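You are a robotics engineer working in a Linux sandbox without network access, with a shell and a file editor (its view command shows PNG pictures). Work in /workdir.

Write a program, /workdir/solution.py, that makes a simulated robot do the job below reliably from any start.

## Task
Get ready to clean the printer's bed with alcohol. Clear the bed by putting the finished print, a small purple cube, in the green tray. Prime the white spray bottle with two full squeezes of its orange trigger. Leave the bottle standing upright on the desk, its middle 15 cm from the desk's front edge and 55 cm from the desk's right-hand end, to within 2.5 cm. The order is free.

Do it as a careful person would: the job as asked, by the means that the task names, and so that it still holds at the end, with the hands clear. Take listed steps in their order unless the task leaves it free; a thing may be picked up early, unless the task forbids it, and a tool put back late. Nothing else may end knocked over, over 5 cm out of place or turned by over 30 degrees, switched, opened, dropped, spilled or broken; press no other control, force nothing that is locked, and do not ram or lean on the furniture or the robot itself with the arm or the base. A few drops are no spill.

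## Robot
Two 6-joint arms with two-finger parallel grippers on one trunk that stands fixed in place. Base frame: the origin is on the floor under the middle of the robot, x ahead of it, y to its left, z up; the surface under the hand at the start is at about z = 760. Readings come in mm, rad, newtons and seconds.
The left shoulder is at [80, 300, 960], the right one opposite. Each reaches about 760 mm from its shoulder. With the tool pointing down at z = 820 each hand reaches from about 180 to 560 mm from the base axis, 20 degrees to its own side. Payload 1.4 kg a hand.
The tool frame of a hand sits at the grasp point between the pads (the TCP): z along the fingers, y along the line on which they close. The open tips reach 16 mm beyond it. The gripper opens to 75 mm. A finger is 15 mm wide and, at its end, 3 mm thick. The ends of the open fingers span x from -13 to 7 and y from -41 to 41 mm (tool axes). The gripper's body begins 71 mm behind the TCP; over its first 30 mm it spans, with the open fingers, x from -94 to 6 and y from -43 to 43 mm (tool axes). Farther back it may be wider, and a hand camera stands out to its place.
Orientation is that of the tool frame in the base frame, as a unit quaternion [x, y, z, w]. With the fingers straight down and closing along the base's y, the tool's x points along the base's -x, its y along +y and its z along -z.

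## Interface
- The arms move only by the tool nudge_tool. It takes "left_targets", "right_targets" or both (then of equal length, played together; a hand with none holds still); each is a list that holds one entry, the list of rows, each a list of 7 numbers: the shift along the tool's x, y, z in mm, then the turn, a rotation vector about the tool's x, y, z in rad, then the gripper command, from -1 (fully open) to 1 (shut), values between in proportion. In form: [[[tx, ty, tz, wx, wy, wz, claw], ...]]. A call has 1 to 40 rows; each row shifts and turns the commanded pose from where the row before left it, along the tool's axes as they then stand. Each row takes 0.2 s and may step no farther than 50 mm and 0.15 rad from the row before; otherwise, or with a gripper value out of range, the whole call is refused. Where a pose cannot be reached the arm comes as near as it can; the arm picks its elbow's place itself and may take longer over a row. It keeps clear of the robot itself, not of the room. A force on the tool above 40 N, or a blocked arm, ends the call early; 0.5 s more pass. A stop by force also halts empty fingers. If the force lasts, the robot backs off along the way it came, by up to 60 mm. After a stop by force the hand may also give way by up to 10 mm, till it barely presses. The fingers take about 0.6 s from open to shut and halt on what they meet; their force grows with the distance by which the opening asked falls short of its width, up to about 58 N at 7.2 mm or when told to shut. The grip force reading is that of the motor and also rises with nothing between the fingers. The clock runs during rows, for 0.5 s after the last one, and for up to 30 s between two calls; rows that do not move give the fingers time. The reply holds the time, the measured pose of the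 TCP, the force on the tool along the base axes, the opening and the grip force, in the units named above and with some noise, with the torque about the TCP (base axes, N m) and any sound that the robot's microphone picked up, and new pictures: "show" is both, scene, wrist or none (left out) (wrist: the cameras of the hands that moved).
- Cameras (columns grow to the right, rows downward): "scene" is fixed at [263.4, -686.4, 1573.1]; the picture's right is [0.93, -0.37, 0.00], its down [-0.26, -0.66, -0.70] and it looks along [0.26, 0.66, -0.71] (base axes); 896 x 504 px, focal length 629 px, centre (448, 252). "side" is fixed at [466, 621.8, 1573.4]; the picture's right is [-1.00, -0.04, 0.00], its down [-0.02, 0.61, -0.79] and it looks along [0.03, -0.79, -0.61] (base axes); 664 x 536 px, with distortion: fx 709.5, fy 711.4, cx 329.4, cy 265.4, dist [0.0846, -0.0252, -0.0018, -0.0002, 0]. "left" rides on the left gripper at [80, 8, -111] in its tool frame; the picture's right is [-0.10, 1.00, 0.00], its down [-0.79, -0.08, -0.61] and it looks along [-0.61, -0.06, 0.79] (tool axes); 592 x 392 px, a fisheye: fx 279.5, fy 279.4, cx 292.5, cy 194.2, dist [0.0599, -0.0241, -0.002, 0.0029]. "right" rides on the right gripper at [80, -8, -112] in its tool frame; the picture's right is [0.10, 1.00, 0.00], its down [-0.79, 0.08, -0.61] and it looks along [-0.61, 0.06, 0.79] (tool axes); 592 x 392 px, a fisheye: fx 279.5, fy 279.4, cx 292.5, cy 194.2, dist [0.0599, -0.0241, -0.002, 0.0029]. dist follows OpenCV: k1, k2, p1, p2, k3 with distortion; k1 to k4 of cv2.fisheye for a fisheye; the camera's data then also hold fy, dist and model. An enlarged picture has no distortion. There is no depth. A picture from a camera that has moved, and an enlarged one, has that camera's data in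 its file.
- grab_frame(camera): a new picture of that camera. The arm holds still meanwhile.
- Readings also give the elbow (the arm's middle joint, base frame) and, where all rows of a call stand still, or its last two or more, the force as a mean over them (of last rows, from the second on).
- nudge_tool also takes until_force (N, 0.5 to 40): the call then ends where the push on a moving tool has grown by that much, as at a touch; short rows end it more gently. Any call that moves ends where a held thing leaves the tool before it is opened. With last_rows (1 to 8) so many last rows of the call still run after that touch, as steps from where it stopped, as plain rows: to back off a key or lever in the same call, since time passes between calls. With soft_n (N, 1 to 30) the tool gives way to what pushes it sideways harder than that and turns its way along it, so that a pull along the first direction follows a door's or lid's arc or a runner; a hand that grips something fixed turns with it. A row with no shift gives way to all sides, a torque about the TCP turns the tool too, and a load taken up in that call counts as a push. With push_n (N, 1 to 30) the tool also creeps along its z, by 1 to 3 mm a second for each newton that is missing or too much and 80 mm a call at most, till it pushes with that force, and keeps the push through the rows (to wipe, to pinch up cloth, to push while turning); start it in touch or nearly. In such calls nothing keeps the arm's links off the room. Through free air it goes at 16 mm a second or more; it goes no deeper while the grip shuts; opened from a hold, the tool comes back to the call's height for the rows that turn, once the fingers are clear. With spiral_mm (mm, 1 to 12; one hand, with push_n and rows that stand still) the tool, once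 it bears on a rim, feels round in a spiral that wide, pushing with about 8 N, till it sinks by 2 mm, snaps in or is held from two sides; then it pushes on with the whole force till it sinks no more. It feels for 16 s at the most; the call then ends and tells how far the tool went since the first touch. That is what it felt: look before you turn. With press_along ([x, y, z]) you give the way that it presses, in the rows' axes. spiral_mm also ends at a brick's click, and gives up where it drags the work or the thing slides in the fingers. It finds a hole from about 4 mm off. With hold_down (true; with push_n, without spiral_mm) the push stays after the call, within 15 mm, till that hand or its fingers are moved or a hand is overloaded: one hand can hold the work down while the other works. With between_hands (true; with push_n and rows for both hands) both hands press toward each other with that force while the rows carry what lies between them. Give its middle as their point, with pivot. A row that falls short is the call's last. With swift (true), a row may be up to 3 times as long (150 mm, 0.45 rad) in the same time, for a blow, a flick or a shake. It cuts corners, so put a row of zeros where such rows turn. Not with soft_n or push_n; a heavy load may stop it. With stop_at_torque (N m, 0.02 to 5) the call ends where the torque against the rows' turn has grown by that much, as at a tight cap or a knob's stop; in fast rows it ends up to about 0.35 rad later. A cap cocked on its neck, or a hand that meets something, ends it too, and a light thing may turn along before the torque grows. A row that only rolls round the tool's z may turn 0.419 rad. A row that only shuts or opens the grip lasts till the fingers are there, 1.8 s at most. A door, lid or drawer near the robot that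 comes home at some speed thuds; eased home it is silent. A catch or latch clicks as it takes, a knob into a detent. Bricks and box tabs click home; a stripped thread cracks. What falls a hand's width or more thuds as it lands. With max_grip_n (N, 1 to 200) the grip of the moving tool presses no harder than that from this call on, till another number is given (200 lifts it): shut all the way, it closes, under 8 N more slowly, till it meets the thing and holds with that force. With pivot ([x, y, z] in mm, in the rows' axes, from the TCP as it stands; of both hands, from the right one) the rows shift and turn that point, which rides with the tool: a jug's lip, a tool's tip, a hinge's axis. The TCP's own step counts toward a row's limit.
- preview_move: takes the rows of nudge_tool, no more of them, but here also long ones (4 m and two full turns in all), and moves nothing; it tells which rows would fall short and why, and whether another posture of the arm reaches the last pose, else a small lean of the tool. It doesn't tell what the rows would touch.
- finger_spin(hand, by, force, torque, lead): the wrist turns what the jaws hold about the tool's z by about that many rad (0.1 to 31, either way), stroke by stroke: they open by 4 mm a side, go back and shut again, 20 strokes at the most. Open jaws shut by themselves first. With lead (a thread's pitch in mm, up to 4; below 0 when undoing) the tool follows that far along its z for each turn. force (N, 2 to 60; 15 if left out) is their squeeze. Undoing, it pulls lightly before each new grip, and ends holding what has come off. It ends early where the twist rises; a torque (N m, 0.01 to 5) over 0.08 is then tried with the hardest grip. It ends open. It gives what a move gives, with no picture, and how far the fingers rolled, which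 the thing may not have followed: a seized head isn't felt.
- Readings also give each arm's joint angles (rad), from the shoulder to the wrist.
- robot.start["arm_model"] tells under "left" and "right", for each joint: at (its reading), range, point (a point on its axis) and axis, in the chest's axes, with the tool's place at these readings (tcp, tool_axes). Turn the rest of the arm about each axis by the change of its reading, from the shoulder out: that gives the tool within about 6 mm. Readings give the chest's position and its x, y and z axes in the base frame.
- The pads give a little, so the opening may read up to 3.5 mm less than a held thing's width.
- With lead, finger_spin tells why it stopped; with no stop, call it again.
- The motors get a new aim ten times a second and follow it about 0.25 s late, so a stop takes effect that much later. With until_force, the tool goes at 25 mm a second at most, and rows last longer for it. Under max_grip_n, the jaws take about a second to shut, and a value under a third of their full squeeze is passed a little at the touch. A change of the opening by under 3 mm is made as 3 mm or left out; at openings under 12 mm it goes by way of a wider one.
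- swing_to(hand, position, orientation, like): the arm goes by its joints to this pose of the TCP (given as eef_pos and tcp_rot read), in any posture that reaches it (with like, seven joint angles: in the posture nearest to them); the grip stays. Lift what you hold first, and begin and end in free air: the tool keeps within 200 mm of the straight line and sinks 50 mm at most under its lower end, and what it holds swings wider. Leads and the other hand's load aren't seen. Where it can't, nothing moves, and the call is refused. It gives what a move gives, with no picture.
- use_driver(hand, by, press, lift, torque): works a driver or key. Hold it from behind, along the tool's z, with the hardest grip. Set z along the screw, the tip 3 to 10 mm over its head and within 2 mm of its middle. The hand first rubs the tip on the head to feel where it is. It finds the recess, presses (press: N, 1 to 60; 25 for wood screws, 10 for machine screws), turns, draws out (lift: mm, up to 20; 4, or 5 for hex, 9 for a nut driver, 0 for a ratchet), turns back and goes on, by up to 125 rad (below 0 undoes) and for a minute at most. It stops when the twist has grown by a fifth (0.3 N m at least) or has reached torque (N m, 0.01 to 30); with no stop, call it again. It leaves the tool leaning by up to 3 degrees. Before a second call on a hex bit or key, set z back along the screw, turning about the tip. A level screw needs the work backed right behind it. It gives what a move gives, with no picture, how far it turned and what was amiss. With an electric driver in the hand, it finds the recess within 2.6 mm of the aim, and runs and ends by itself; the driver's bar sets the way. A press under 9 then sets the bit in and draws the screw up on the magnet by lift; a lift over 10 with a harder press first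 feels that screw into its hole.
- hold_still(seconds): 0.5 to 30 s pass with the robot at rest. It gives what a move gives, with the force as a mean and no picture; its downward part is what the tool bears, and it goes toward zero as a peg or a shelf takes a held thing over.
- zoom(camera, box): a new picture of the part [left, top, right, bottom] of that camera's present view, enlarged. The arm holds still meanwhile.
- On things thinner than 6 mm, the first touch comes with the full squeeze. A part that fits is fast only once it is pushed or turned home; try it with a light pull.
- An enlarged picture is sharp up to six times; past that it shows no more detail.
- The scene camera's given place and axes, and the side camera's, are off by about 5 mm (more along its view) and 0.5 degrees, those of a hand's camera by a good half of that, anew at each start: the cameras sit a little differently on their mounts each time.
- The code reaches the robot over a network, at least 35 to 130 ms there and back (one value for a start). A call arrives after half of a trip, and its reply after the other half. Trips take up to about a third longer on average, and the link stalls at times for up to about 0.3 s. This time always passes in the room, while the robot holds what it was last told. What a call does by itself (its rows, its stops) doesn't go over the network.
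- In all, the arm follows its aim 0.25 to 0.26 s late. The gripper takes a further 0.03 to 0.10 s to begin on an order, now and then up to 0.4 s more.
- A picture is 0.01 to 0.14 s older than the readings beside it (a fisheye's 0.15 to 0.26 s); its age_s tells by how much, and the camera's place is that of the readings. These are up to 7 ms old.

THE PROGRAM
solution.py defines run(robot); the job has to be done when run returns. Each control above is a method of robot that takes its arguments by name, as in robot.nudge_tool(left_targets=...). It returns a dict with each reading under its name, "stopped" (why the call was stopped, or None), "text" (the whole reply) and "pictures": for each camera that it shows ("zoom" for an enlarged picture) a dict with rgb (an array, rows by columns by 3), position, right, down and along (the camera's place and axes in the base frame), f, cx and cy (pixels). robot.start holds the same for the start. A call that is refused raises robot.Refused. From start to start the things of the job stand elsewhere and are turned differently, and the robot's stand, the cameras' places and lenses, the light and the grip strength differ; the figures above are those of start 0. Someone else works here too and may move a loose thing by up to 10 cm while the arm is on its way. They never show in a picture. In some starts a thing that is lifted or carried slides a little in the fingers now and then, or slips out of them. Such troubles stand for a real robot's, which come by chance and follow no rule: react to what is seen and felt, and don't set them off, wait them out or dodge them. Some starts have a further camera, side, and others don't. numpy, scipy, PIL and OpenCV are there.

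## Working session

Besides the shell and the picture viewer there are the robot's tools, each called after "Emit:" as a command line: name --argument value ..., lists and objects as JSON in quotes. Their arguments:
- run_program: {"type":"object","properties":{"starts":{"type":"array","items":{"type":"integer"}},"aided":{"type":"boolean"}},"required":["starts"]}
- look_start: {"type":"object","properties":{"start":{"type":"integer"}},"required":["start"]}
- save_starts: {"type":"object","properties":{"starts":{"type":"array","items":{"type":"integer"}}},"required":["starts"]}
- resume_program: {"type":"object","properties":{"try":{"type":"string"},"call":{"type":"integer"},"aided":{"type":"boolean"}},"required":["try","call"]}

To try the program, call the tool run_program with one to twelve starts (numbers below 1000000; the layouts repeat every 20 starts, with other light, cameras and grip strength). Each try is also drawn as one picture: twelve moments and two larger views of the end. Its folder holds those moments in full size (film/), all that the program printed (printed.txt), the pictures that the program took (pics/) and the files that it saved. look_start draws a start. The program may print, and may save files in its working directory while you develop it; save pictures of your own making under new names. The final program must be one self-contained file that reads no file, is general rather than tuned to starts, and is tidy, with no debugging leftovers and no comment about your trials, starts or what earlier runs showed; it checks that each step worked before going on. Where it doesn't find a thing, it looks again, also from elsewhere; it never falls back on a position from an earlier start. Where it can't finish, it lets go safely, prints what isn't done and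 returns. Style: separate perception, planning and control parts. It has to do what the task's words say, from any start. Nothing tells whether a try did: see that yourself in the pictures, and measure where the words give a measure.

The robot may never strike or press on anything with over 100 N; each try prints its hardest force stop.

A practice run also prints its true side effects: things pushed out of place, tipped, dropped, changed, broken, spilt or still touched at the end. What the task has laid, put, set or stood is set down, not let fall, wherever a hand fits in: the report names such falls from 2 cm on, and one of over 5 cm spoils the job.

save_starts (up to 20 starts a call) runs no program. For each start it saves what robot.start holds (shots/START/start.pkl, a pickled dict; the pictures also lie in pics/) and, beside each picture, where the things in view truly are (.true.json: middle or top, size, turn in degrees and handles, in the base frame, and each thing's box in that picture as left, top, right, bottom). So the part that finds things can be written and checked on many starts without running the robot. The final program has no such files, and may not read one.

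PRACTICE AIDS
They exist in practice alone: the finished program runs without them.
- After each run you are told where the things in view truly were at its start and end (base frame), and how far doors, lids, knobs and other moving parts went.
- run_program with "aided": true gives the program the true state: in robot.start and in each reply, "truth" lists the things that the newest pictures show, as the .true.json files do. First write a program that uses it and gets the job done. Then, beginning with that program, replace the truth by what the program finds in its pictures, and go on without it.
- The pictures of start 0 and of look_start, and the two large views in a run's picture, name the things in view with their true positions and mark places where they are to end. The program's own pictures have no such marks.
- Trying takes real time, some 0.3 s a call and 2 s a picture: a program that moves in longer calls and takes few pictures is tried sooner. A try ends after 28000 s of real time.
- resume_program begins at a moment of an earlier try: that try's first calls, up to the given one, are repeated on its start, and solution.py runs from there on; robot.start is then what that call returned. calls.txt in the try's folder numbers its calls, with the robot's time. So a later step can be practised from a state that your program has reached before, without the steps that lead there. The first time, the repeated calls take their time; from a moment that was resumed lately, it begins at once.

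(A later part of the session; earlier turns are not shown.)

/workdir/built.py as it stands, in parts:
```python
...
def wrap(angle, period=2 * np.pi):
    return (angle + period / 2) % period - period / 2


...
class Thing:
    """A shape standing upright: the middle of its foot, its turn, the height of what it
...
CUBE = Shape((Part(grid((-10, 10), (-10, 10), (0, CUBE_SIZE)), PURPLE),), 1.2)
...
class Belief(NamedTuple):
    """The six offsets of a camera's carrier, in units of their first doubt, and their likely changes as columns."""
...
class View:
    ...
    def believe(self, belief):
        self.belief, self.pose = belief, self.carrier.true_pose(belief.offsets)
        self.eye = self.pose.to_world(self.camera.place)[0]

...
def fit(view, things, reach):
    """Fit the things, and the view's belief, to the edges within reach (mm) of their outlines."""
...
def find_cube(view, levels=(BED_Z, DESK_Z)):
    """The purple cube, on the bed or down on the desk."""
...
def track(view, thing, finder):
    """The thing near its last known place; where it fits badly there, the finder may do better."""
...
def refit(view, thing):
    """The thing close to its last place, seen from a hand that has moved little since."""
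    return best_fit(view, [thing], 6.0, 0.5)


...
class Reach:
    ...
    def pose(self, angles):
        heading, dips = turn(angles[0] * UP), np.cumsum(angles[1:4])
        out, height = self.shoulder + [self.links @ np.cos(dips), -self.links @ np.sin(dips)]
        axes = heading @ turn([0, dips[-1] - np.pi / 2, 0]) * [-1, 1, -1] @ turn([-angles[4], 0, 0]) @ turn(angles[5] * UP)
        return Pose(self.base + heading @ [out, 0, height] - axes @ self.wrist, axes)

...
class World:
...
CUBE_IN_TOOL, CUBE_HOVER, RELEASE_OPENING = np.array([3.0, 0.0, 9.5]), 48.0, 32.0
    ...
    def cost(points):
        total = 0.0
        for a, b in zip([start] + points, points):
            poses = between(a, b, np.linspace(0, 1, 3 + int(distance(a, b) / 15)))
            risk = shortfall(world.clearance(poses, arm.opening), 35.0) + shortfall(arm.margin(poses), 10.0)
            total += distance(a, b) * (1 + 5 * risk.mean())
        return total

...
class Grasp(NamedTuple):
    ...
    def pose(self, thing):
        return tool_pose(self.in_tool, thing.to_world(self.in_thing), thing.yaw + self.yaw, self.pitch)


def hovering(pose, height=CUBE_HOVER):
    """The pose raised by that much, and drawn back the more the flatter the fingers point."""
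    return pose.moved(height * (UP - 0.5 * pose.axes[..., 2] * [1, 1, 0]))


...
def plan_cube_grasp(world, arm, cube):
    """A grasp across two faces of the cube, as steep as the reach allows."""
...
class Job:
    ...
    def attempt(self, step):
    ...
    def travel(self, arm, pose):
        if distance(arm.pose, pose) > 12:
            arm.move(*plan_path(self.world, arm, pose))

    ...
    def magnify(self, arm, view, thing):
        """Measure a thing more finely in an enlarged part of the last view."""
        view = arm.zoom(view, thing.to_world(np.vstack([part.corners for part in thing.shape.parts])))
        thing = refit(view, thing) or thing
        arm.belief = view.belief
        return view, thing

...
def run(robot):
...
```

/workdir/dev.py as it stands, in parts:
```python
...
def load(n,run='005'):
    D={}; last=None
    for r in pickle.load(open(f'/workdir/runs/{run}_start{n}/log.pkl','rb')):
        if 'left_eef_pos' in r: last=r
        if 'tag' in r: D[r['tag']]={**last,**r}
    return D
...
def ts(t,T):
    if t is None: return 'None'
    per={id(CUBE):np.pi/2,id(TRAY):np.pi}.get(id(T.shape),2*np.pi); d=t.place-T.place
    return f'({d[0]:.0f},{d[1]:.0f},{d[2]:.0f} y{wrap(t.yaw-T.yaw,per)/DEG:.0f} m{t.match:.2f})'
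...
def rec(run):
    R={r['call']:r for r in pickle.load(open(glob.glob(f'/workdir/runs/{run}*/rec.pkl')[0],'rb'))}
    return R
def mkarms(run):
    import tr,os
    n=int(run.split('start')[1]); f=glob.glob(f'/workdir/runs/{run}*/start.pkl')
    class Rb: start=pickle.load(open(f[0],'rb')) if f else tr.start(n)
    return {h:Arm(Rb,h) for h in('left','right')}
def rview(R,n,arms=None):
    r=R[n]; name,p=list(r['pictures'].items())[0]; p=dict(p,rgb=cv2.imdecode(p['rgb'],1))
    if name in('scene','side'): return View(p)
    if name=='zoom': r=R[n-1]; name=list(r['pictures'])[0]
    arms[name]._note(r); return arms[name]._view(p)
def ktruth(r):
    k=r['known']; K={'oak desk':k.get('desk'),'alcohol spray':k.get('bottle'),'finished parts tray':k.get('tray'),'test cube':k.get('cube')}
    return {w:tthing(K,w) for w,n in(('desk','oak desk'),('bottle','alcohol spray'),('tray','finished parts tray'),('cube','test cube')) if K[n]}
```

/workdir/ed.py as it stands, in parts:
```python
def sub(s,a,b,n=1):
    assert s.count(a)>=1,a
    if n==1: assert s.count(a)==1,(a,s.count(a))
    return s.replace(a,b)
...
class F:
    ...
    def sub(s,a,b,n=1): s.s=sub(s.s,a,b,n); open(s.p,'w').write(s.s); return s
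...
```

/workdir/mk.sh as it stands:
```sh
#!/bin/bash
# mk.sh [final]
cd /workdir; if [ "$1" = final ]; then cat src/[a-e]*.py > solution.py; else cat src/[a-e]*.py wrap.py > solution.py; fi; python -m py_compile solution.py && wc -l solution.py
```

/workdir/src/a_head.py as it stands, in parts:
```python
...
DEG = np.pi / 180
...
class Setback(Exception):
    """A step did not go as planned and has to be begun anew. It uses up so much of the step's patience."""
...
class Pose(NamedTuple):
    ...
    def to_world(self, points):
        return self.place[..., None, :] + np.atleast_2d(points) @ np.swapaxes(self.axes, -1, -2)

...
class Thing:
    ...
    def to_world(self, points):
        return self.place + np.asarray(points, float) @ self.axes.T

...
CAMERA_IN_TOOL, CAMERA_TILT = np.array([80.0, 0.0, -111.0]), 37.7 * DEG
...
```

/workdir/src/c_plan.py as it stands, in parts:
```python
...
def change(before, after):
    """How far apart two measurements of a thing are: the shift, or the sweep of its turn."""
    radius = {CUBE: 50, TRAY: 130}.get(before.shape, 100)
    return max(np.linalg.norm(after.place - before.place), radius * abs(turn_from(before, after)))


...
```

```bash
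cd /workdir && cp -r src src_old6 && cat > e70.py <<'E'
from ed import F
b=F('b')
b.sub('''def track(view, thing, finder):''','''def track(view, thing, finder, good=0.75):''')
b.sub('''    if near and near.match > 0.75:
        return near
    fitted''','''    if near and near.match > good:
        return near
    fitted''')
c=F('c')
c.sub('''def descent_cost(world, arm, poses, opening, floor):
    """The cost of coming down to these poses from a hover."""
    stages = [hovering(poses, height) for height in np.linspace(0, CUBE_HOVER, 4)]
''','''def hover_height(pose, floor):
    """How high to hover. A flat hand's camera hangs below the fingers, and has to look down on the floor all the same."""
    return np.maximum(CUBE_HOVER, floor + CUBE_HOVER - 4 - pose.to_world(CAMERA_IN_TOOL[None])[..., 0, 2:])


def descent_cost(world, arm, poses, opening, floor):
    """The cost of coming down to these poses from a hover."""
    stages = [hovering(poses, height) for height in np.linspace(0, hover_height(poses, floor), 4)]
''')
c.sub('''def plan_cube_grasp(world, arm, cube):
    """A grasp across two faces of the cube, as steep as the reach allows."""''','''def plan_cube_grasp(world, arm, cube, failed):
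    """A grasp across two faces of the cube, as steep as the reach allows, and unlike those that have failed."""''')
c.sub('''    if cost.min() > 12:
        raise Setback("no grasp reaches the cube")
''','''    if cost.min() > 12:
        raise Setback("no grasp reaches the cube")
    for grasp in failed:
        cost += 0.6 * np.exp(-(np.hypot((yaws - cube.yaw - grasp.yaw) / 2, pitches - grasp.pitch) / (6 * DEG)) ** 2)
''')
e=F('e')
e.sub('''        self.cube_grasp, self.cube_home, self.squeezes = None, None, 0
''','''        self.cube_grasp, self.cube_home, self.cube_tries, self.squeezes = None, None, [], 0
''')
e.sub('''    def magnify(self, arm, view, thing):''','''    def magnify(self, arm, view, thing, finder):''')
e.sub('''        thing = refit(view, thing) or thing
''','''        thing = track(view, thing, finder, 0.9) or thing
''')
E
grep -n "class Pose" -A22 src/a_head.py; cat ed.py; grep -n "^TRAY =\|^TRAY=" -A3 src/a_head.py
```

```text
76:class Pose(NamedTuple):
77-    """A place and axes (as columns) of the tool, or a row of such."""
78-    place: np.ndarray
79-    axes: np.ndarray
80-
81-    def moved(self, shift):
82-        return Pose(self.place + shift, self.axes)
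83-
84-    def to_world(self, points):
85-        return self.place[..., None, :] + np.atleast_2d(points) @ np.swapaxes(self.axes, -1, -2)
86-
87-    def to_own(self, point):
88-        return (point - self.place) @ self.axes
89-
90-
91-class Part:
92-    """A convex piece of one colour. Its weight says how far its outline is trusted."""
93-
94-    def __init__(self, corners, colour=None, weight=1.0):
95-        self.corners, self.colour, self.weight = np.asarray(corners, float), colour, weight
96-        self.planes = np.unique(ConvexHull(self.corners).equations.round(6), axis=0)
97-
98-    def entry(self, eye, rays, pad=0.0):
def sub(s,a,b,n=1):
    assert s.count(a)>=1,a
    if n==1: assert s.count(a)==1,(a,s.count(a))
    return s.replace(a,b)
def cut(s,a,b,new):
    i=s.index(a); j=s.index(b,i) if b else len(s); return s[:i]+new+s[j:]
class F:
    def __init__(s,k): import glob; s.p=glob.glob(f'/workdir/src/{k}*.py')[0]; s.s=open(s.p).read()
    def sub(s,a,b,n=1): s.s=sub(s.s,a,b,n); open(s.p,'w').write(s.s); return s
    def cut(s,a,b,new): s.s=cut(s.s,a,b,new); open(s.p,'w').write(s.s); return s
197:TRAY = Shape((Part(TRAY_CORNERS, GREEN),), 5.0)
198-
199-BED_HALF, BED_LIP, BED_Z = np.array([120.0, 117.5]), 12.0, DESK_Z + 148
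200-BED_CORNERS = np.array([(0.3, -1, 0), (-1, -1, 0), (-1, 1, 0), (0.3, 1, 0)]) * [*BED_HALF, 0]
```

```bash
cd /workdir && python - <<'E'
s=open('e70.py').read()
s=s[:s.index("e.sub('''    def magnify")]
s=s.replace("pose.to_world(CAMERA_IN_TOOL[None])","pose.to_world(CAMERA_IN_TOOL)")
s+='''
e.sub("""        thing = refit(view, thing) or thing
        arm.belief = view.belief
        return view, thing
""","""        if thing.shape is CUBE:
            finer = track(view, thing, lambda view: find_cube(view, [thing.level]), 0.9)
        else:
            finer = refit(view, thing)
        arm.belief = view.belief
        return view, finer or thing
""")
e.sub("""        self.cube_grasp = grasp = plan_cube_grasp(self.world, arm, rough)
        self.travel(arm, hovering(grasp.pose(rough)))
""","""        failed = [grasp for cube, grasp in self.cube_tries if change(cube, rough) < 15]
        self.cube_grasp = grasp = plan_cube_grasp(self.world, arm, rough, failed)
        self.cube_tries.append((rough, grasp))
        height = hover_height(grasp.pose(rough), rough.level)
        self.travel(arm, hovering(grasp.pose(rough), height))
""")
e.sub("hovering(grasp.pose(cube), CUBE_HOVER / 2)","hovering(grasp.pose(cube), height - CUBE_HOVER / 2)")
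e.sub("""    cleared = job.attempt(job.clear_bed)
    job.attempt(job.free_hand)
""","""    job.attempt(job.clear_bed)
    job.attempt(job.free_hand)
""")
e.sub("cleared = cleared and job.attempt(job.clear_bed)","cleared = job.attempt(job.clear_bed)")
c.sub("(yaws - cube.yaw - grasp.yaw) / 2","wrap(yaws - cube.yaw - grasp.yaw) / 2")
'''
exec(s)
E
sed -n '/def plan_cube_grasp/,/return Grasp/p' src/c_plan.py
cat > t64.py <<'E'
from dev import *
from multiprocessing import Pool
D=pickle.load(open('set3.pkl','rb'))
def T(t): return t and Thing(CUBE,t[0],t[1],t[2],t[3])
def one(run):
    R=rec(run); arms=mkarms(run); out=[]
    for d in D:
        if d['run']!=run or d['got'][3]>0.92: continue
        v=rview(R,d['n'],arms); tr=ktruth(R[d['n']])['cube']; th=T(d['thing'])
        v.believe(Belief(*d['belief'])); h=v.eye[2]-908
        s=f"{run[2:]} {d['n']} h{h:.0f} in{ts(th,tr)} old{ts(T(d['got']),tr)}"
        a=track(v,th,lambda v: find_cube(v,[th.level]),0.9)
        s+=f' new{ts(a,tr) if a else None}'
        out.append(s)
    return out
if __name__=='__main__':
    with Pool(2) as p:
        for o in p.map(one,sorted({d['run'] for d in D}),1):
            if o: print('\n'.join(o))
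E
OMP_NUM_THREADS=1 python t64.py
```

```text
def plan_cube_grasp(world, arm, cube, failed):
    """A grasp across two faces of the cube, as steep as the reach allows, and unlike those that have failed."""
    middle = CUBE_SIZE / 2 * UP
    swerves, pitches = grid(np.arange(-60, 61, 4) * DEG, np.arange(10, 91, 2.5) * DEG).T
    yaws = arm.reach.bearing(cube.place) + swerves
    poses = tool_pose(CUBE_IN_TOOL, cube.to_world(middle), yaws, pitches)
    cost = (descent_cost(world, arm, poses, FULL_OPENING, cube.level) + 1.5 * np.abs(pitches - 75 * DEG)
            + (wrap(yaws - cube.yaw, np.pi / 2) / (25 * DEG)) ** 2 + 0.3 * np.abs(swerves))
    if cost.min() > 12:
        raise Setback("no grasp reaches the cube")
    for grasp in failed:
        cost += 0.6 * np.exp(-(np.hypot(wrap(yaws - cube.yaw - grasp.yaw) / 2, pitches - grasp.pitch) / (6 * DEG)) ** 2)
    return Grasp(CUBE_IN_TOOL, middle, yaws[cost.argmin()] - cube.yaw, pitches[cost.argmin()])
4_start40 14 h154 in(-11,-3,-0 y3 m1.00) old(-1,-1,-0 y4 m0.92) new(-1,-1,-0 y4 m0.92)
4_start40 17 h97 in(2,-5,0 y10 m0.91) old(1,-8,0 y11 m0.88) new(0,-4,0 y-2 m1.00)
5_start54 18 h-8 in(51,-7,0 y-26 m0.76) old(55,-9,-0 y-16 m0.90) new(55,-9,-0 y-16 m0.90)
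5_start54 30 h24 in(10,8,0 y8 m0.99) old(8,6,-0 y0 m0.79) new(7,8,0 y24 m0.81)
5_start54 63 h-8 in(52,-7,0 y-15 m0.91) old(53,-7,-0 y-17 m0.90) new(53,-7,-0 y-17 m0.89)
5_start57 28 h71 in(-1,2,0 y1 m0.99) old(-1,3,-0 y5 m0.85) new(-1,3,-0 y5 m0.85)
5_start58 16 h46 in(24,7,-0 y9 m0.92) old(25,7,0 y11 m0.78) new(25,7,0 y11 m0.78)
5_start58 32 h49 in(26,8,-0 y3 m0.90) old(27,8,0 y12 m0.78) new(4,-1,0 y-0 m0.93)
```

```bash
cd /workdir && cat > t65.py <<'E'
from dev import *
from multiprocessing import Pool
D=pickle.load(open('set3.pkl','rb'))
def T(t): return t and Thing(CUBE,t[0],t[1],t[2],t[3])
def one(run):
    R=rec(run); arms=mkarms(run); out=[]; prev=0
    for d in D:
        if d['run']!=run: continue
        first=d['n']-prev>5; prev=d['n']
        if first: continue
        tr=ktruth(R[d['n']])['cube']; kn=T(d['known']); f=lambda v: find_cube(v,[kn.level])
        w=rview(R,d['n']-1,arms); v=rview(R,d['n'],arms); B=Belief(*d['before'])
        w.believe(B); h=w.eye[2]-908
        if h<5: continue
        s=f"{run[2:]} {d['n']} h{h:.0f} old{ts(T(d['got']),tr)}"
        a=track(w,kn,f,0.97); s+=f' fish{ts(a,tr)}'
        if a:
            v.believe(w.belief); z=track(v,a,f,0.9); s+=f' zoom{ts(z,tr)}'
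        bad=not z or z.match<0.92 or abs(wrap(z.yaw-tr.yaw,np.pi/2))>4*DEG or d['got'][3]<0.92 or np.linalg.norm(z.place-d['got'][0])>3
        out.append(s if bad else '')
    return out
if __name__=='__main__':
    with Pool(2) as p:
        O=sum(p.map(one,sorted({d['run'] for d in D}),1),[])
    print(len(O)); print('\n'.join(filter(None,O)))
E
OMP_NUM_THREADS=1 python t65.py
```

```text
52
4_start40 17 h98 old(1,-8,0 y11 m0.88) fish(2,-5,0 y10 m0.91) zoom(0,-4,0 y-2 m1.00)
4_start46 19 h46 old(-1,0,-0 y1 m0.93) fish(0,1,0 y2 m0.93) zoom(-1,0,-0 y1 m0.92)
5_start53 16 h82 old(14,-1,0 y-1 m1.00) fish(9,-4,0 y-1 m1.00) zoom(10,-4,0 y-1 m1.00)
5_start53 19 h59 old(14,0,0 y-0 m1.00) fish(10,-1,0 y-1 m1.00) zoom(10,-2,0 y-0 m1.00)
5_start54 30 h24 old(8,6,-0 y0 m0.79) fish(10,8,0 y8 m0.99) zoom(7,8,0 y24 m0.81)
5_start55 21 h11 old(21,3,-0 y5 m1.00) fish(21,3,0 y6 m0.98) zoom(21,3,-0 y5 m1.00)
5_start57 28 h71 old(-1,3,-0 y5 m0.85) fish(-1,2,0 y1 m0.99) zoom(-1,3,-0 y5 m0.85)
5_start58 16 h44 old(25,7,0 y11 m0.78) fish(3,-1,0 y-1 m0.96) zoom(4,-1,-0 y-0 m0.91)
5_start58 32 h47 old(27,8,0 y12 m0.78) fish(26,8,-0 y3 m0.90) zoom(4,-1,0 y-0 m0.93)
```

```bash
cd /workdir && python - <<'E'
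from ed import F
b=F('b')
b.sub('''def track(view, thing, finder, good=0.75):
    """The thing near its last known place; where it fits badly there, the finder may do better."""
    before = view.belief
''','''def track(view, thing, finder):
    """The thing near its last known place; where it fits badly there, the finder may do better.

    The cube has to fit very well, above all in a coarse picture, since its front face alone makes a fair fit.
    """
    before, good = view.belief, (0.97 if view.fisheye else 0.9) if finder is find_cube else 0.75
''')
e=F('e')
e.sub('''        if thing.shape is CUBE:
            finer = track(view, thing, lambda view: find_cube(view, [thing.level]), 0.9)
        else:
            finer = refit(view, thing)
''','''        finer = track(view, thing, find_cube) if thing.shape is CUBE else refit(view, thing)
''')
E
./mk.sh && python -c "import solution" ; rm -f dbg.txt; cat summ.py
```

```text
1733 solution.py
import sys,glob,re
for d in sorted(sum((glob.glob(f'/workdir/runs/{a}*') for a in sys.argv[1:]),[]),key=lambda s:(s.split('_')[0],int(s.split('start')[1]))):
    L=open(d+'/dbg.txt').read().split('\n')
    g=[l for l in L if 'GOAL' in l]; sb=[l[11:] for l in L if l.startswith('!!') and l.split()[2] in('clear_bed','prime_bottle','place_bottle','get_bearings','raise_hands','overview')]
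    cm=[tuple(map(int,m)) for l in L for m in re.findall(r'plan_path .* c(-?\d+) m(-?\d+)',l)]
    tilt=max([int(l.split()[-1]) for l in L if ' T bottle' in l] or [0])
    print(d.split('/')[-1],g[-1].split('GOAL miss')[1] if g else None,'| c',min(c for c,m in cm),'m',min(m for c,m in cm),'| tilt',tilt,'| carries',L.count('== carry_bottle'),'sq',L.count('== squeeze'),'|','; '.join(sb))
```

Emit:
run_program --starts '[54,58,74,75,78,34]' --aided true

```text
start 54: the program ran to its end; ended at 165 s after 109 calls; force stops 0; side effects: none; picture: runs/026_start54/film.png
truly, at the start (base frame, mm): test cube middle [713.0, -107.0, 918.0], turned 61.0 degrees; finished parts tray middle [552.0, -188.0, 775.0], turned 69.0 degrees; alcohol spray trigger middle [588.0, 157.0, 940.0], turned to -0.0 degrees (shut 0.0, open 20.0); alcohol spray middle [588.0, 188.0, 872.0], turned 90.0 degrees; oak desk middle [796.0, 445.0, 380.0], turned -90.0 degrees; printed gear middle [477.0, -237.0, 767.0], turned 69.0 degrees; test cube middle [525.0, -250.0, 774.0], turned 69.0 degrees; printed gear middle [490.0, -194.0, 767.0], turned 89.0 degrees; test cube middle [544.0, -219.0, 774.0], turned 86.0 degrees; printed bracket middle [579.0, -260.0, 782.0], turned 69.0 degrees; printed bracket middle [599.0, -197.0, 782.0], turned 81.0 degrees; printed gear middle [529.0, -118.0, 767.0], turned 109.0 degrees; front right levelling wheel middle [680.0, -235.0, 875.0], turned to -0.0 degrees (shut -1080.0, open 1080.0); printed bracket middle [695.0, 340.0, 778.0], turned -66.0 degrees; test cube middle [710.0, 458.0, 770.0], turned -39.0 degrees; front left levelling wheel middle [680.0, -63.0, 875.0], turned to -0.0 degrees (shut -1080.0, open 1080.0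)
truly, at the end (base frame, mm): test cube middle [593.0, -141.0, 774.0], turned 71.0 degrees; finished parts tray middle [552.0, -188.0, 775.0], turned 69.0 degrees; alcohol spray trigger middle [526.0, 50.0, 940.0], turned to -0.0 degrees (shut 0.0, open 20.0); alcohol spray middle [527.0, 80.0, 872.0], turned 89.0 degrees; oak desk middle [796.0, 445.0, 380.0], turned -90.0 degrees; printed gear middle [490.0, -194.0, 767.0], turned 89.0 degrees; printed gear middle [477.0, -237.0, 767.0], turned 69.0 degrees; printed gear middle [529.0, -118.0, 767.0], turned 109.0 degrees; test cube middle [525.0, -250.0, 774.0], turned 69.0 degrees; test cube middle [544.0, -219.0, 774.0], turned 86.0 degrees; printed bracket middle [599.0, -197.0, 782.0], turned 81.0 degrees; printed bracket middle [579.0, -260.0, 782.0], turned 69.0 degrees; front left levelling wheel middle [680.0, -63.0, 875.0], turned to -0.0 degrees (shut -1080.0, open 1080.0); front right levelling wheel middle [680.0, -235.0, 875.0], turned to -0.0 degrees (shut -1080.0, open 1080.0); build sheet middle [761.0, -149.0, 907.0], turned -90.0 degrees; print bed middle [765.0, -149.0, 896.0], slid to 110.0 (shut -50.0, open 110.0)
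truly, parts that move: alcohol spray trigger turns from 0 (shut) to 20 (open) degrees: -0 at the start, -0 to 20 on the way, -0 at the end; front right levelling wheel turns from -1080 (shut) to 1080 (open) degrees: -0 at the start, -0 to -0 on the way, -0 at the end; front left levelling wheel turns from -1080 (shut) to 1080 (open) degrees: -0 at the start, -0 to -0 on the way, -0 at the end; print bed slides from -50 (shut) to 110 (open) mm: 110 at the start, 110 to 110 on the way, 110 at the end; printer start button slides from 0 (shut) to 2 (open) mm: -0 at the start, -0 to -0 on the way, -0 at the end; menu knob turns from 0 (shut) to 280 (open) degrees: 0 at the start, 0 to 0 on the way, 0 at the end; rear left levelling wheel turns from -1080 (shut) to 1080 (open) degrees: -0 at the start, -0 to -0 on the way, -0 at the end; left hot end fan turns from 0 (shut) to 360 (open) degrees: 0 at the start, 0 to 0 on the way, 0 at the end
The job is done.

start 58: the program ran to its end; ended at 165 s after 101 calls; force stops 0; side effects: none; picture: runs/026_start58/film.png
truly, at the start (base frame, mm): test cube middle [735.0, -140.0, 918.0], turned 36.0 degrees; finished parts tray middle [503.0, -146.0, 775.0], turned 178.0 degrees; alcohol spray trigger middle [474.0, 73.0, 940.0], turned to -0.0 degrees (shut 0.0, open 20.0); alcohol spray middle [474.0, 104.0, 872.0], turned 90.0 degrees; oak desk middle [796.0, 395.0, 380.0], turned -90.0 degrees; printed gear middle [444.0, -191.0, 767.0], turned -142.0 degrees; printed gear middle [529.0, -203.0, 767.0], turned -162.0 degrees; printed gear middle [574.0, -201.0, 767.0], turned 178.0 degrees; test cube middle [535.0, -143.0, 774.0], turned -165.0 degrees; test cube middle [571.0, -151.0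, 774.0], turned 178.0 degrees; printed bracket middle [497.0, -99.0, 782.0], turned -170.0 degrees; front right levelling wheel middle [680.0, -285.0, 875.0], turned to -0.0 degrees (shut -1080.0, open 1080.0); printed bracket middle [563.0, -97.0, 782.0], turned 178.0 degrees; printed bracket middle [695.0, 290.0, 778.0], turned -66.0 degrees; front left levelling wheel middle [680.0, -113.0, 875.0], turned to -0.0 degrees (shut -1080.0, open 1080.0); test cube middle [710.0, 408.0, 770.0], turned -39.0 degrees
truly, at the end (base frame, mm): test cube middle [441.0, -115.0, 774.0], turned 7.0 degrees; finished parts tray middle [503.0, -146.0, 775.0], turned 178.0 degrees; alcohol spray trigger middle [524.0, 5.0, 940.0], turned to -0.0 degrees (shut 0.0, open 20.0); alcohol spray middle [525.0, 36.0, 872.0], turned 89.0 degrees; oak desk middle [796.0, 395.0, 380.0], turned -90.0 degrees; printed gear middle [444.0, -191.0, 767.0], turned -142.0 degrees; printed bracket middle [497.0, -99.0, 782.0], turned -170.0 degrees; printed gear middle [529.0, -203.0, 767.0], turned -162.0 degrees; test cube middle [535.0, -143.0, 774.0], turned -165.0 degrees; test cube middle [571.0, -151.0, 774.0], turned 178.0 degrees; printed gear middle [574.0, -201.0, 767.0], turned 178.0 degrees; printed bracket middle [563.0, -97.0, 782.0], turned 178.0 degrees; front left levelling wheel middle [680.0, -113.0, 875.0], turned to -0.0 degrees (shut -1080.0, open 1080.0); front right levelling wheel middle [680.0, -285.0, 875.0], turned to -0.0 degrees (shut -1080.0, open 1080.0); build sheet middle [761.0, -199.0, 907.0], turned -90.0 degrees; print bed middle [765.0, -199.0, 896.0], slid to 110.0 (shut -50.0, open 110.0)
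truly, parts that move: alcohol spray trigger turns from 0 (shut) to 20 (open) degrees: -0 at the start, -0 to 20 on the way, -0 at the end; front right levelling wheel turns from -1080 (shut) to 1080 (open) degrees: -0 at the start, -0 to -0 on the way, -0 at the end; front left levelling wheel turns from -1080 (shut) to 1080 (open) degrees: -0 at the start, -0 to -0 on the way, -0 at the end; print bed slides from -50 (shut) to 110 (open) mm: 110 at the start, 110 to 110 on the way, 110 at the end; printer start button slides from 0 (shut) to 2 (open) mm: -0 at the start, -0 to -0 on the way, -0 at the end; menu knob turns from 0 (shut) to 280 (open) degrees: 0 at the start, 0 to 0 on the way, 0 at the end; rear left levelling wheel turns from -1080 (shut) to 1080 (open) degrees: -0 at the start, -0 to -0 on the way, -0 at the end; light bar switch turns from -13 (shut) to 13 (open) degrees: 13 at the start, 13 to 13 on the way, 13 at the end
The job is done.

start 74: the program ran to its end; ended at 164 s after 107 calls; force stops 0; side effects: none; picture: runs/026_start74/film.png
truly, at the start (base frame, mm): test cube middle [713.0, -107.0, 918.0], turned 61.0 degrees; finished parts tray middle [552.0, -188.0, 775.0], turned 69.0 degrees; alcohol spray trigger middle [588.0, 157.0, 940.0], turned to -0.0 degrees (shut 0.0, open 20.0); alcohol spray middle [588.0, 188.0, 872.0], turned 90.0 degrees; oak desk middle [796.0, 445.0, 380.0], turned -90.0 degrees; printed gear middle [477.0, -237.0, 767.0], turned 69.0 degrees; test cube middle [525.0, -250.0, 774.0], turned 69.0 degrees; printed gear middle [490.0, -194.0, 767.0], turned 89.0 degrees; test cube middle [544.0, -219.0, 774.0], turned 86.0 degrees; printed bracket middle [579.0, -260.0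, 782.0], turned 69.0 degrees; printed bracket middle [599.0, -197.0, 782.0], turned 81.0 degrees; printed gear middle [529.0, -118.0, 767.0], turned 109.0 degrees; front right levelling wheel middle [680.0, -235.0, 875.0], turned to -0.0 degrees (shut -1080.0, open 1080.0); printed bracket middle [695.0, 340.0, 778.0], turned -66.0 degrees; test cube middle [710.0, 458.0, 770.0], turned -39.0 degrees; front left levelling wheel middle [680.0, -63.0, 875.0], turned to -0.0 degrees (shut -1080.0, open 1080.0)
truly, at the end (base frame, mm): test cube middle [592.0, -138.0, 774.0], turned 73.0 degrees; finished parts tray middle [552.0, -188.0, 775.0], turned 69.0 degrees; alcohol spray trigger middle [524.0, 54.0, 940.0], turned to -0.0 degrees (shut 0.0, open 20.0); alcohol spray middle [525.0, 85.0, 872.0], turned 88.0 degrees; oak desk middle [796.0, 445.0, 380.0], turned -90.0 degrees; printed gear middle [490.0, -194.0, 767.0], turned 89.0 degrees; printed gear middle [477.0, -237.0, 767.0], turned 69.0 degrees; printed gear middle [529.0, -118.0, 767.0], turned 109.0 degrees; test cube middle [525.0, -250.0, 774.0], turned 69.0 degrees; test cube middle [544.0, -219.0, 774.0], turned 86.0 degrees; printed bracket middle [599.0, -197.0, 782.0], turned 81.0 degrees; printed bracket middle [579.0, -260.0, 782.0], turned 69.0 degrees; front left levelling wheel middle [680.0, -63.0, 875.0], turned to -0.0 degrees (shut -1080.0, open 1080.0); front right levelling wheel middle [680.0, -235.0, 875.0], turned to -0.0 degrees (shut -1080.0, open 1080.0); build sheet middle [762.0, -149.0, 907.0], turned -90.0 degrees; print bed middle [765.0, -149.0, 896.0], slid to 110.0 (shut -50.0, open 110.0)
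truly, parts that move: alcohol spray trigger turns from 0 (shut) to 20 (open) degrees: -0 at the start, -0 to 20 on the way, -0 at the end; front right levelling wheel turns from -1080 (shut) to 1080 (open) degrees: -0 at the start, -0 to -0 on the way, -0 at the end; front left levelling wheel turns from -1080 (shut) to 1080 (open) degrees: -0 at the start, -0 to -0 on the way, -0 at the end; print bed slides from -50 (shut) to 110 (open) mm: 110 at the start, 110 to 110 on the way, 110 at the end; printer start button slides from 0 (shut) to 2 (open) mm: -0 at the start, -0 to -0 on the way, -0 at the end; menu knob turns from 0 (shut) to 280 (open) degrees: 0 at the start, 0 to 0 on the way, 0 at the end; rear left levelling wheel turns from -1080 (shut) to 1080 (open) degrees: -0 at the start, -0 to -0 on the way, -0 at the end; left hot end fan turns from 0 (shut) to 360 (open) degrees: 0 at the start, 0 to 0 on the way, 0 at the end
The job is done.

start 75: the program ran to its end; ended at 175 s after 108 calls; force stops 0; side effects: none; picture: runs/026_start75/film.png
truly, at the start (base frame, mm): test cube middle [738.0, -161.0, 918.0], turned -74.0 degrees; finished parts tray middle [646.0, -202.0, 775.0], turned -110.0 degrees; alcohol spray trigger middle [584.0, 165.0, 940.0], turned to -0.0 degrees (shut 0.0, open 20.0); alcohol spray middle [584.0, 196.0, 872.0], turned 90.0 degrees; oak desk middle [846.0, 395.0, 380.0], turned -90.0 degrees; printed bracket middle [599.0, -194.0, 782.0], turned -98.0 degrees; printed gear middle [671.0, -271.0, 767.0], turned -70.0 degrees; printed bracket middle [617.0, -130.0, 782.0], turned -110.0 degrees; test cube middle [653.0, -171.0, 774.0], turned -93.0 degrees; front right levelling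 wheel middle [730.0, -285.0, 875.0], turned to -0.0 degrees (shut -1080.0, open 1080.0); test cube middle [672.0, -139.0, 774.0], turned -110.0 degrees; printed gear middle [708.0, -194.0, 767.0], turned -90.0 degrees; printed bracket middle [745.0, 290.0, 778.0], turned -66.0 degrees; printed gear middle [719.0, -151.0, 767.0], turned -110.0 degrees; front left levelling wheel middle [730.0, -113.0, 875.0], turned to -0.0 degrees (shut -1080.0, open 1080.0); test cube middle [760.0, 408.0, 770.0], turned -39.0 degrees
truly, at the end (base frame, mm): test cube middle [612.0, -249.0, 774.0], turned -36.0 degrees; finished parts tray middle [646.0, -202.0, 775.0], turned -110.0 degrees; alcohol spray trigger middle [571.0, 9.0, 940.0], turned to -0.0 degrees (shut 0.0, open 20.0); alcohol spray middle [580.0, 38.0, 872.0], turned 72.0 degrees; oak desk middle [846.0, 395.0, 380.0], turned -90.0 degrees; printed bracket middle [599.0, -194.0, 782.0], turned -98.0 degrees; printed bracket middle [617.0, -130.0, 782.0], turned -110.0 degrees; test cube middle [653.0, -171.0, 774.0], turned -93.0 degrees; test cube middle [672.0, -139.0, 774.0], turned -110.0 degrees; front left levelling wheel middle [730.0, -113.0, 875.0], turned to 0.0 degrees (shut -1080.0, open 1080.0); front right levelling wheel middle [730.0, -285.0, 875.0], turned to 0.0 degrees (shut -1080.0, open 1080.0); printed gear middle [671.0, -271.0, 767.0], turned -70.0 degrees; printed gear middle [708.0, -194.0, 767.0], turned -90.0 degrees; printed gear middle [719.0, -151.0, 767.0], turned -110.0 degrees; build sheet middle [812.0, -199.0, 907.0], turned -90.0 degrees; print bed middle [815.0, -199.0, 896.0], slid to 110.0 (shut -50.0, open 110.0)
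truly, parts that move: alcohol spray trigger turns from 0 (shut) to 20 (open) degrees: -0 at the start, -0 to 20 on the way, -0 at the end; front right levelling wheel turns from -1080 (shut) to 1080 (open) degrees: -0 at the start, -0 to -0 on the way, 0 at the end; front left levelling wheel turns from -1080 (shut) to 1080 (open) degrees: -0 at the start, -0 to -0 on the way, 0 at the end; print bed slides from -50 (shut) to 110 (open) mm: 110 at the start, 110 to 110 on the way, 110 at the end; printer start button slides from 0 (shut) to 2 (open) mm: -0 at the start, -0 to -0 on the way, -0 at the end; menu knob turns from 0 (shut) to 280 (open) degrees: 0 at the start, 0 to 0 on the way, 0 at the end; rear left levelling wheel turns from -1080 (shut) to 1080 (open) degrees: -0 at the start, -0 to -0 on the way, 0 at the end; light bar switch turns from -13 (shut) to 13 (open) degrees: 13 at the start, 13 to 13 on the way, 13 at the end
The job is done.

start 78: the program ran to its end; ended at 166 s after 102 calls; force stops 0; side effects: none; picture: runs/026_start78/film.png
truly, at the start (base frame, mm): test cube middle [735.0, -140.0, 918.0], turned 36.0 degrees; finished parts tray middle [503.0, -146.0, 775.0], turned 178.0 degrees; alcohol spray trigger middle [474.0, 73.0, 940.0], turned to -0.0 degrees (shut 0.0, open 20.0); alcohol spray middle [474.0, 104.0, 872.0], turned 90.0 degrees; oak desk middle [796.0, 395.0, 380.0], turned -90.0 degrees; printed gear middle [444.0, -191.0, 767.0], turned -142.0 degrees; printed gear middle [529.0, -203.0, 767.0], turned -162.0 degrees; printed gear middle [574.0, -201.0, 767.0], turned 178.0 degrees; test cube middle [535.0, -143.0, 774.0], turned -165.0 degrees; test cube middle [571.0, -151.0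, 774.0], turned 178.0 degrees; printed bracket middle [497.0, -99.0, 782.0], turned -170.0 degrees; front right levelling wheel middle [680.0, -285.0, 875.0], turned to -0.0 degrees (shut -1080.0, open 1080.0); printed bracket middle [563.0, -97.0, 782.0], turned 178.0 degrees; printed bracket middle [695.0, 290.0, 778.0], turned -66.0 degrees; front left levelling wheel middle [680.0, -113.0, 875.0], turned to -0.0 degrees (shut -1080.0, open 1080.0); test cube middle [710.0, 408.0, 770.0], turned -39.0 degrees
truly, at the end (base frame, mm): test cube middle [435.0, -118.0, 774.0], turned 3.0 degrees; finished parts tray middle [503.0, -146.0, 775.0], turned 178.0 degrees; alcohol spray trigger middle [523.0, 2.0, 940.0], turned to -0.0 degrees (shut 0.0, open 20.0); alcohol spray middle [524.0, 33.0, 872.0], turned 87.0 degrees; oak desk middle [796.0, 395.0, 380.0], turned -90.0 degrees; printed gear middle [444.0, -191.0, 767.0], turned -142.0 degrees; printed bracket middle [497.0, -99.0, 782.0], turned -170.0 degrees; printed gear middle [529.0, -203.0, 767.0], turned -162.0 degrees; test cube middle [535.0, -143.0, 774.0], turned -165.0 degrees; test cube middle [571.0, -151.0, 774.0], turned 178.0 degrees; printed gear middle [574.0, -201.0, 767.0], turned 178.0 degrees; printed bracket middle [563.0, -97.0, 782.0], turned 178.0 degrees; front left levelling wheel middle [680.0, -113.0, 875.0], turned to -0.0 degrees (shut -1080.0, open 1080.0); front right levelling wheel middle [680.0, -285.0, 875.0], turned to -0.0 degrees (shut -1080.0, open 1080.0); build sheet middle [762.0, -199.0, 907.0], turned -90.0 degrees; print bed middle [765.0, -199.0, 896.0], slid to 110.0 (shut -50.0, open 110.0)
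truly, parts that move: alcohol spray trigger turns from 0 (shut) to 20 (open) degrees: -0 at the start, -0 to 20 on the way, -0 at the end; front right levelling wheel turns from -1080 (shut) to 1080 (open) degrees: -0 at the start, -0 to -0 on the way, -0 at the end; front left levelling wheel turns from -1080 (shut) to 1080 (open) degrees: -0 at the start, -0 to -0 on the way, -0 at the end; print bed slides from -50 (shut) to 110 (open) mm: 110 at the start, 110 to 110 on the way, 110 at the end; printer start button slides from 0 (shut) to 2 (open) mm: -0 at the start, -0 to -0 on the way, -0 at the end; menu knob turns from 0 (shut) to 280 (open) degrees: 0 at the start, 0 to 0 on the way, 0 at the end; rear left levelling wheel turns from -1080 (shut) to 1080 (open) degrees: -0 at the start, -0 to -0 on the way, -0 at the end; rear right levelling wheel turns from -1080 (shut) to 1080 (open) degrees: -0 at the start, -0 to -0 on the way, -0 at the end
The job is done.

start 34: the program ran to its end; ended at 168 s after 109 calls; force stops 0; side effects: none; picture: runs/026_start34/film.png
truly, at the start (base frame, mm): test cube middle [713.0, -107.0, 918.0], turned 61.0 degrees; finished parts tray middle [552.0, -188.0, 775.0], turned 69.0 degrees; alcohol spray trigger middle [588.0, 157.0, 940.0], turned to -0.0 degrees (shut 0.0, open 20.0); alcohol spray middle [588.0, 188.0, 872.0], turned 90.0 degrees; oak desk middle [796.0, 445.0, 380.0], turned -90.0 degrees; printed gear middle [477.0, -237.0, 767.0], turned 69.0 degrees; test cube middle [525.0, -250.0, 774.0], turned 69.0 degrees; printed gear middle [490.0, -194.0, 767.0], turned 89.0 degrees; test cube middle [544.0, -219.0, 774.0], turned 86.0 degrees; printed bracket middle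 [579.0, -260.0, 782.0], turned 69.0 degrees; printed bracket middle [599.0, -197.0, 782.0], turned 81.0 degrees; printed gear middle [529.0, -118.0, 767.0], turned 109.0 degrees; front right levelling wheel middle [680.0, -235.0, 875.0], turned to -0.0 degrees (shut -1080.0, open 1080.0); printed bracket middle [695.0, 340.0, 778.0], turned -66.0 degrees; test cube middle [710.0, 458.0, 770.0], turned -39.0 degrees; front left levelling wheel middle [680.0, -63.0, 875.0], turned to -0.0 degrees (shut -1080.0, open 1080.0)
truly, at the end (base frame, mm): test cube middle [592.0, -137.0, 774.0], turned 73.0 degrees; finished parts tray middle [552.0, -188.0, 775.0], turned 69.0 degrees; alcohol spray trigger middle [522.0, 55.0, 940.0], turned to -0.0 degrees (shut 0.0, open 20.0); alcohol spray middle [524.0, 85.0, 872.0], turned 88.0 degrees; oak desk middle [796.0, 445.0, 380.0], turned -90.0 degrees; printed gear middle [490.0, -194.0, 767.0], turned 89.0 degrees; printed gear middle [477.0, -237.0, 767.0], turned 69.0 degrees; printed gear middle [529.0, -118.0, 767.0], turned 109.0 degrees; test cube middle [525.0, -250.0, 774.0], turned 69.0 degrees; test cube middle [544.0, -219.0, 774.0], turned 86.0 degrees; printed bracket middle [599.0, -197.0, 782.0], turned 81.0 degrees; printed bracket middle [579.0, -260.0, 782.0], turned 69.0 degrees; front left levelling wheel middle [680.0, -63.0, 875.0], turned to -0.0 degrees (shut -1080.0, open 1080.0); front right levelling wheel middle [680.0, -235.0, 875.0], turned to -0.0 degrees (shut -1080.0, open 1080.0); build sheet middle [761.0, -149.0, 907.0], turned -90.0 degrees; print bed middle [765.0, -149.0, 896.0], slid to 110.0 (shut -50.0, open 110.0)
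truly, parts that move: alcohol spray trigger turns from 0 (shut) to 20 (open) degrees: -0 at the start, -0 to 20 on the way, -0 at the end; front right levelling wheel turns from -1080 (shut) to 1080 (open) degrees: -0 at the start, -0 to -0 on the way, -0 at the end; front left levelling wheel turns from -1080 (shut) to 1080 (open) degrees: -0 at the start, -0 to -0 on the way, -0 at the end; print bed slides from -50 (shut) to 110 (open) mm: 110 at the start, 110 to 110 on the way, 110 at the end; menu knob turns from 0 (shut) to 280 (open) degrees: 0 at the start, 0 to 0 on the way, 0 at the end; rear left levelling wheel turns from -1080 (shut) to 1080 (open) degrees: -0 at the start, -0 to -0 on the way, -0 at the end; left hot end fan turns from 0 (shut) to 360 (open) degrees: 0 at the start, 0 to 0 on the way, 0 at the end; left print head slides from 0 (shut) to 290 (open) mm: -0 at the start, -0 to -0 on the way, -0 at the end
The job is done.
```

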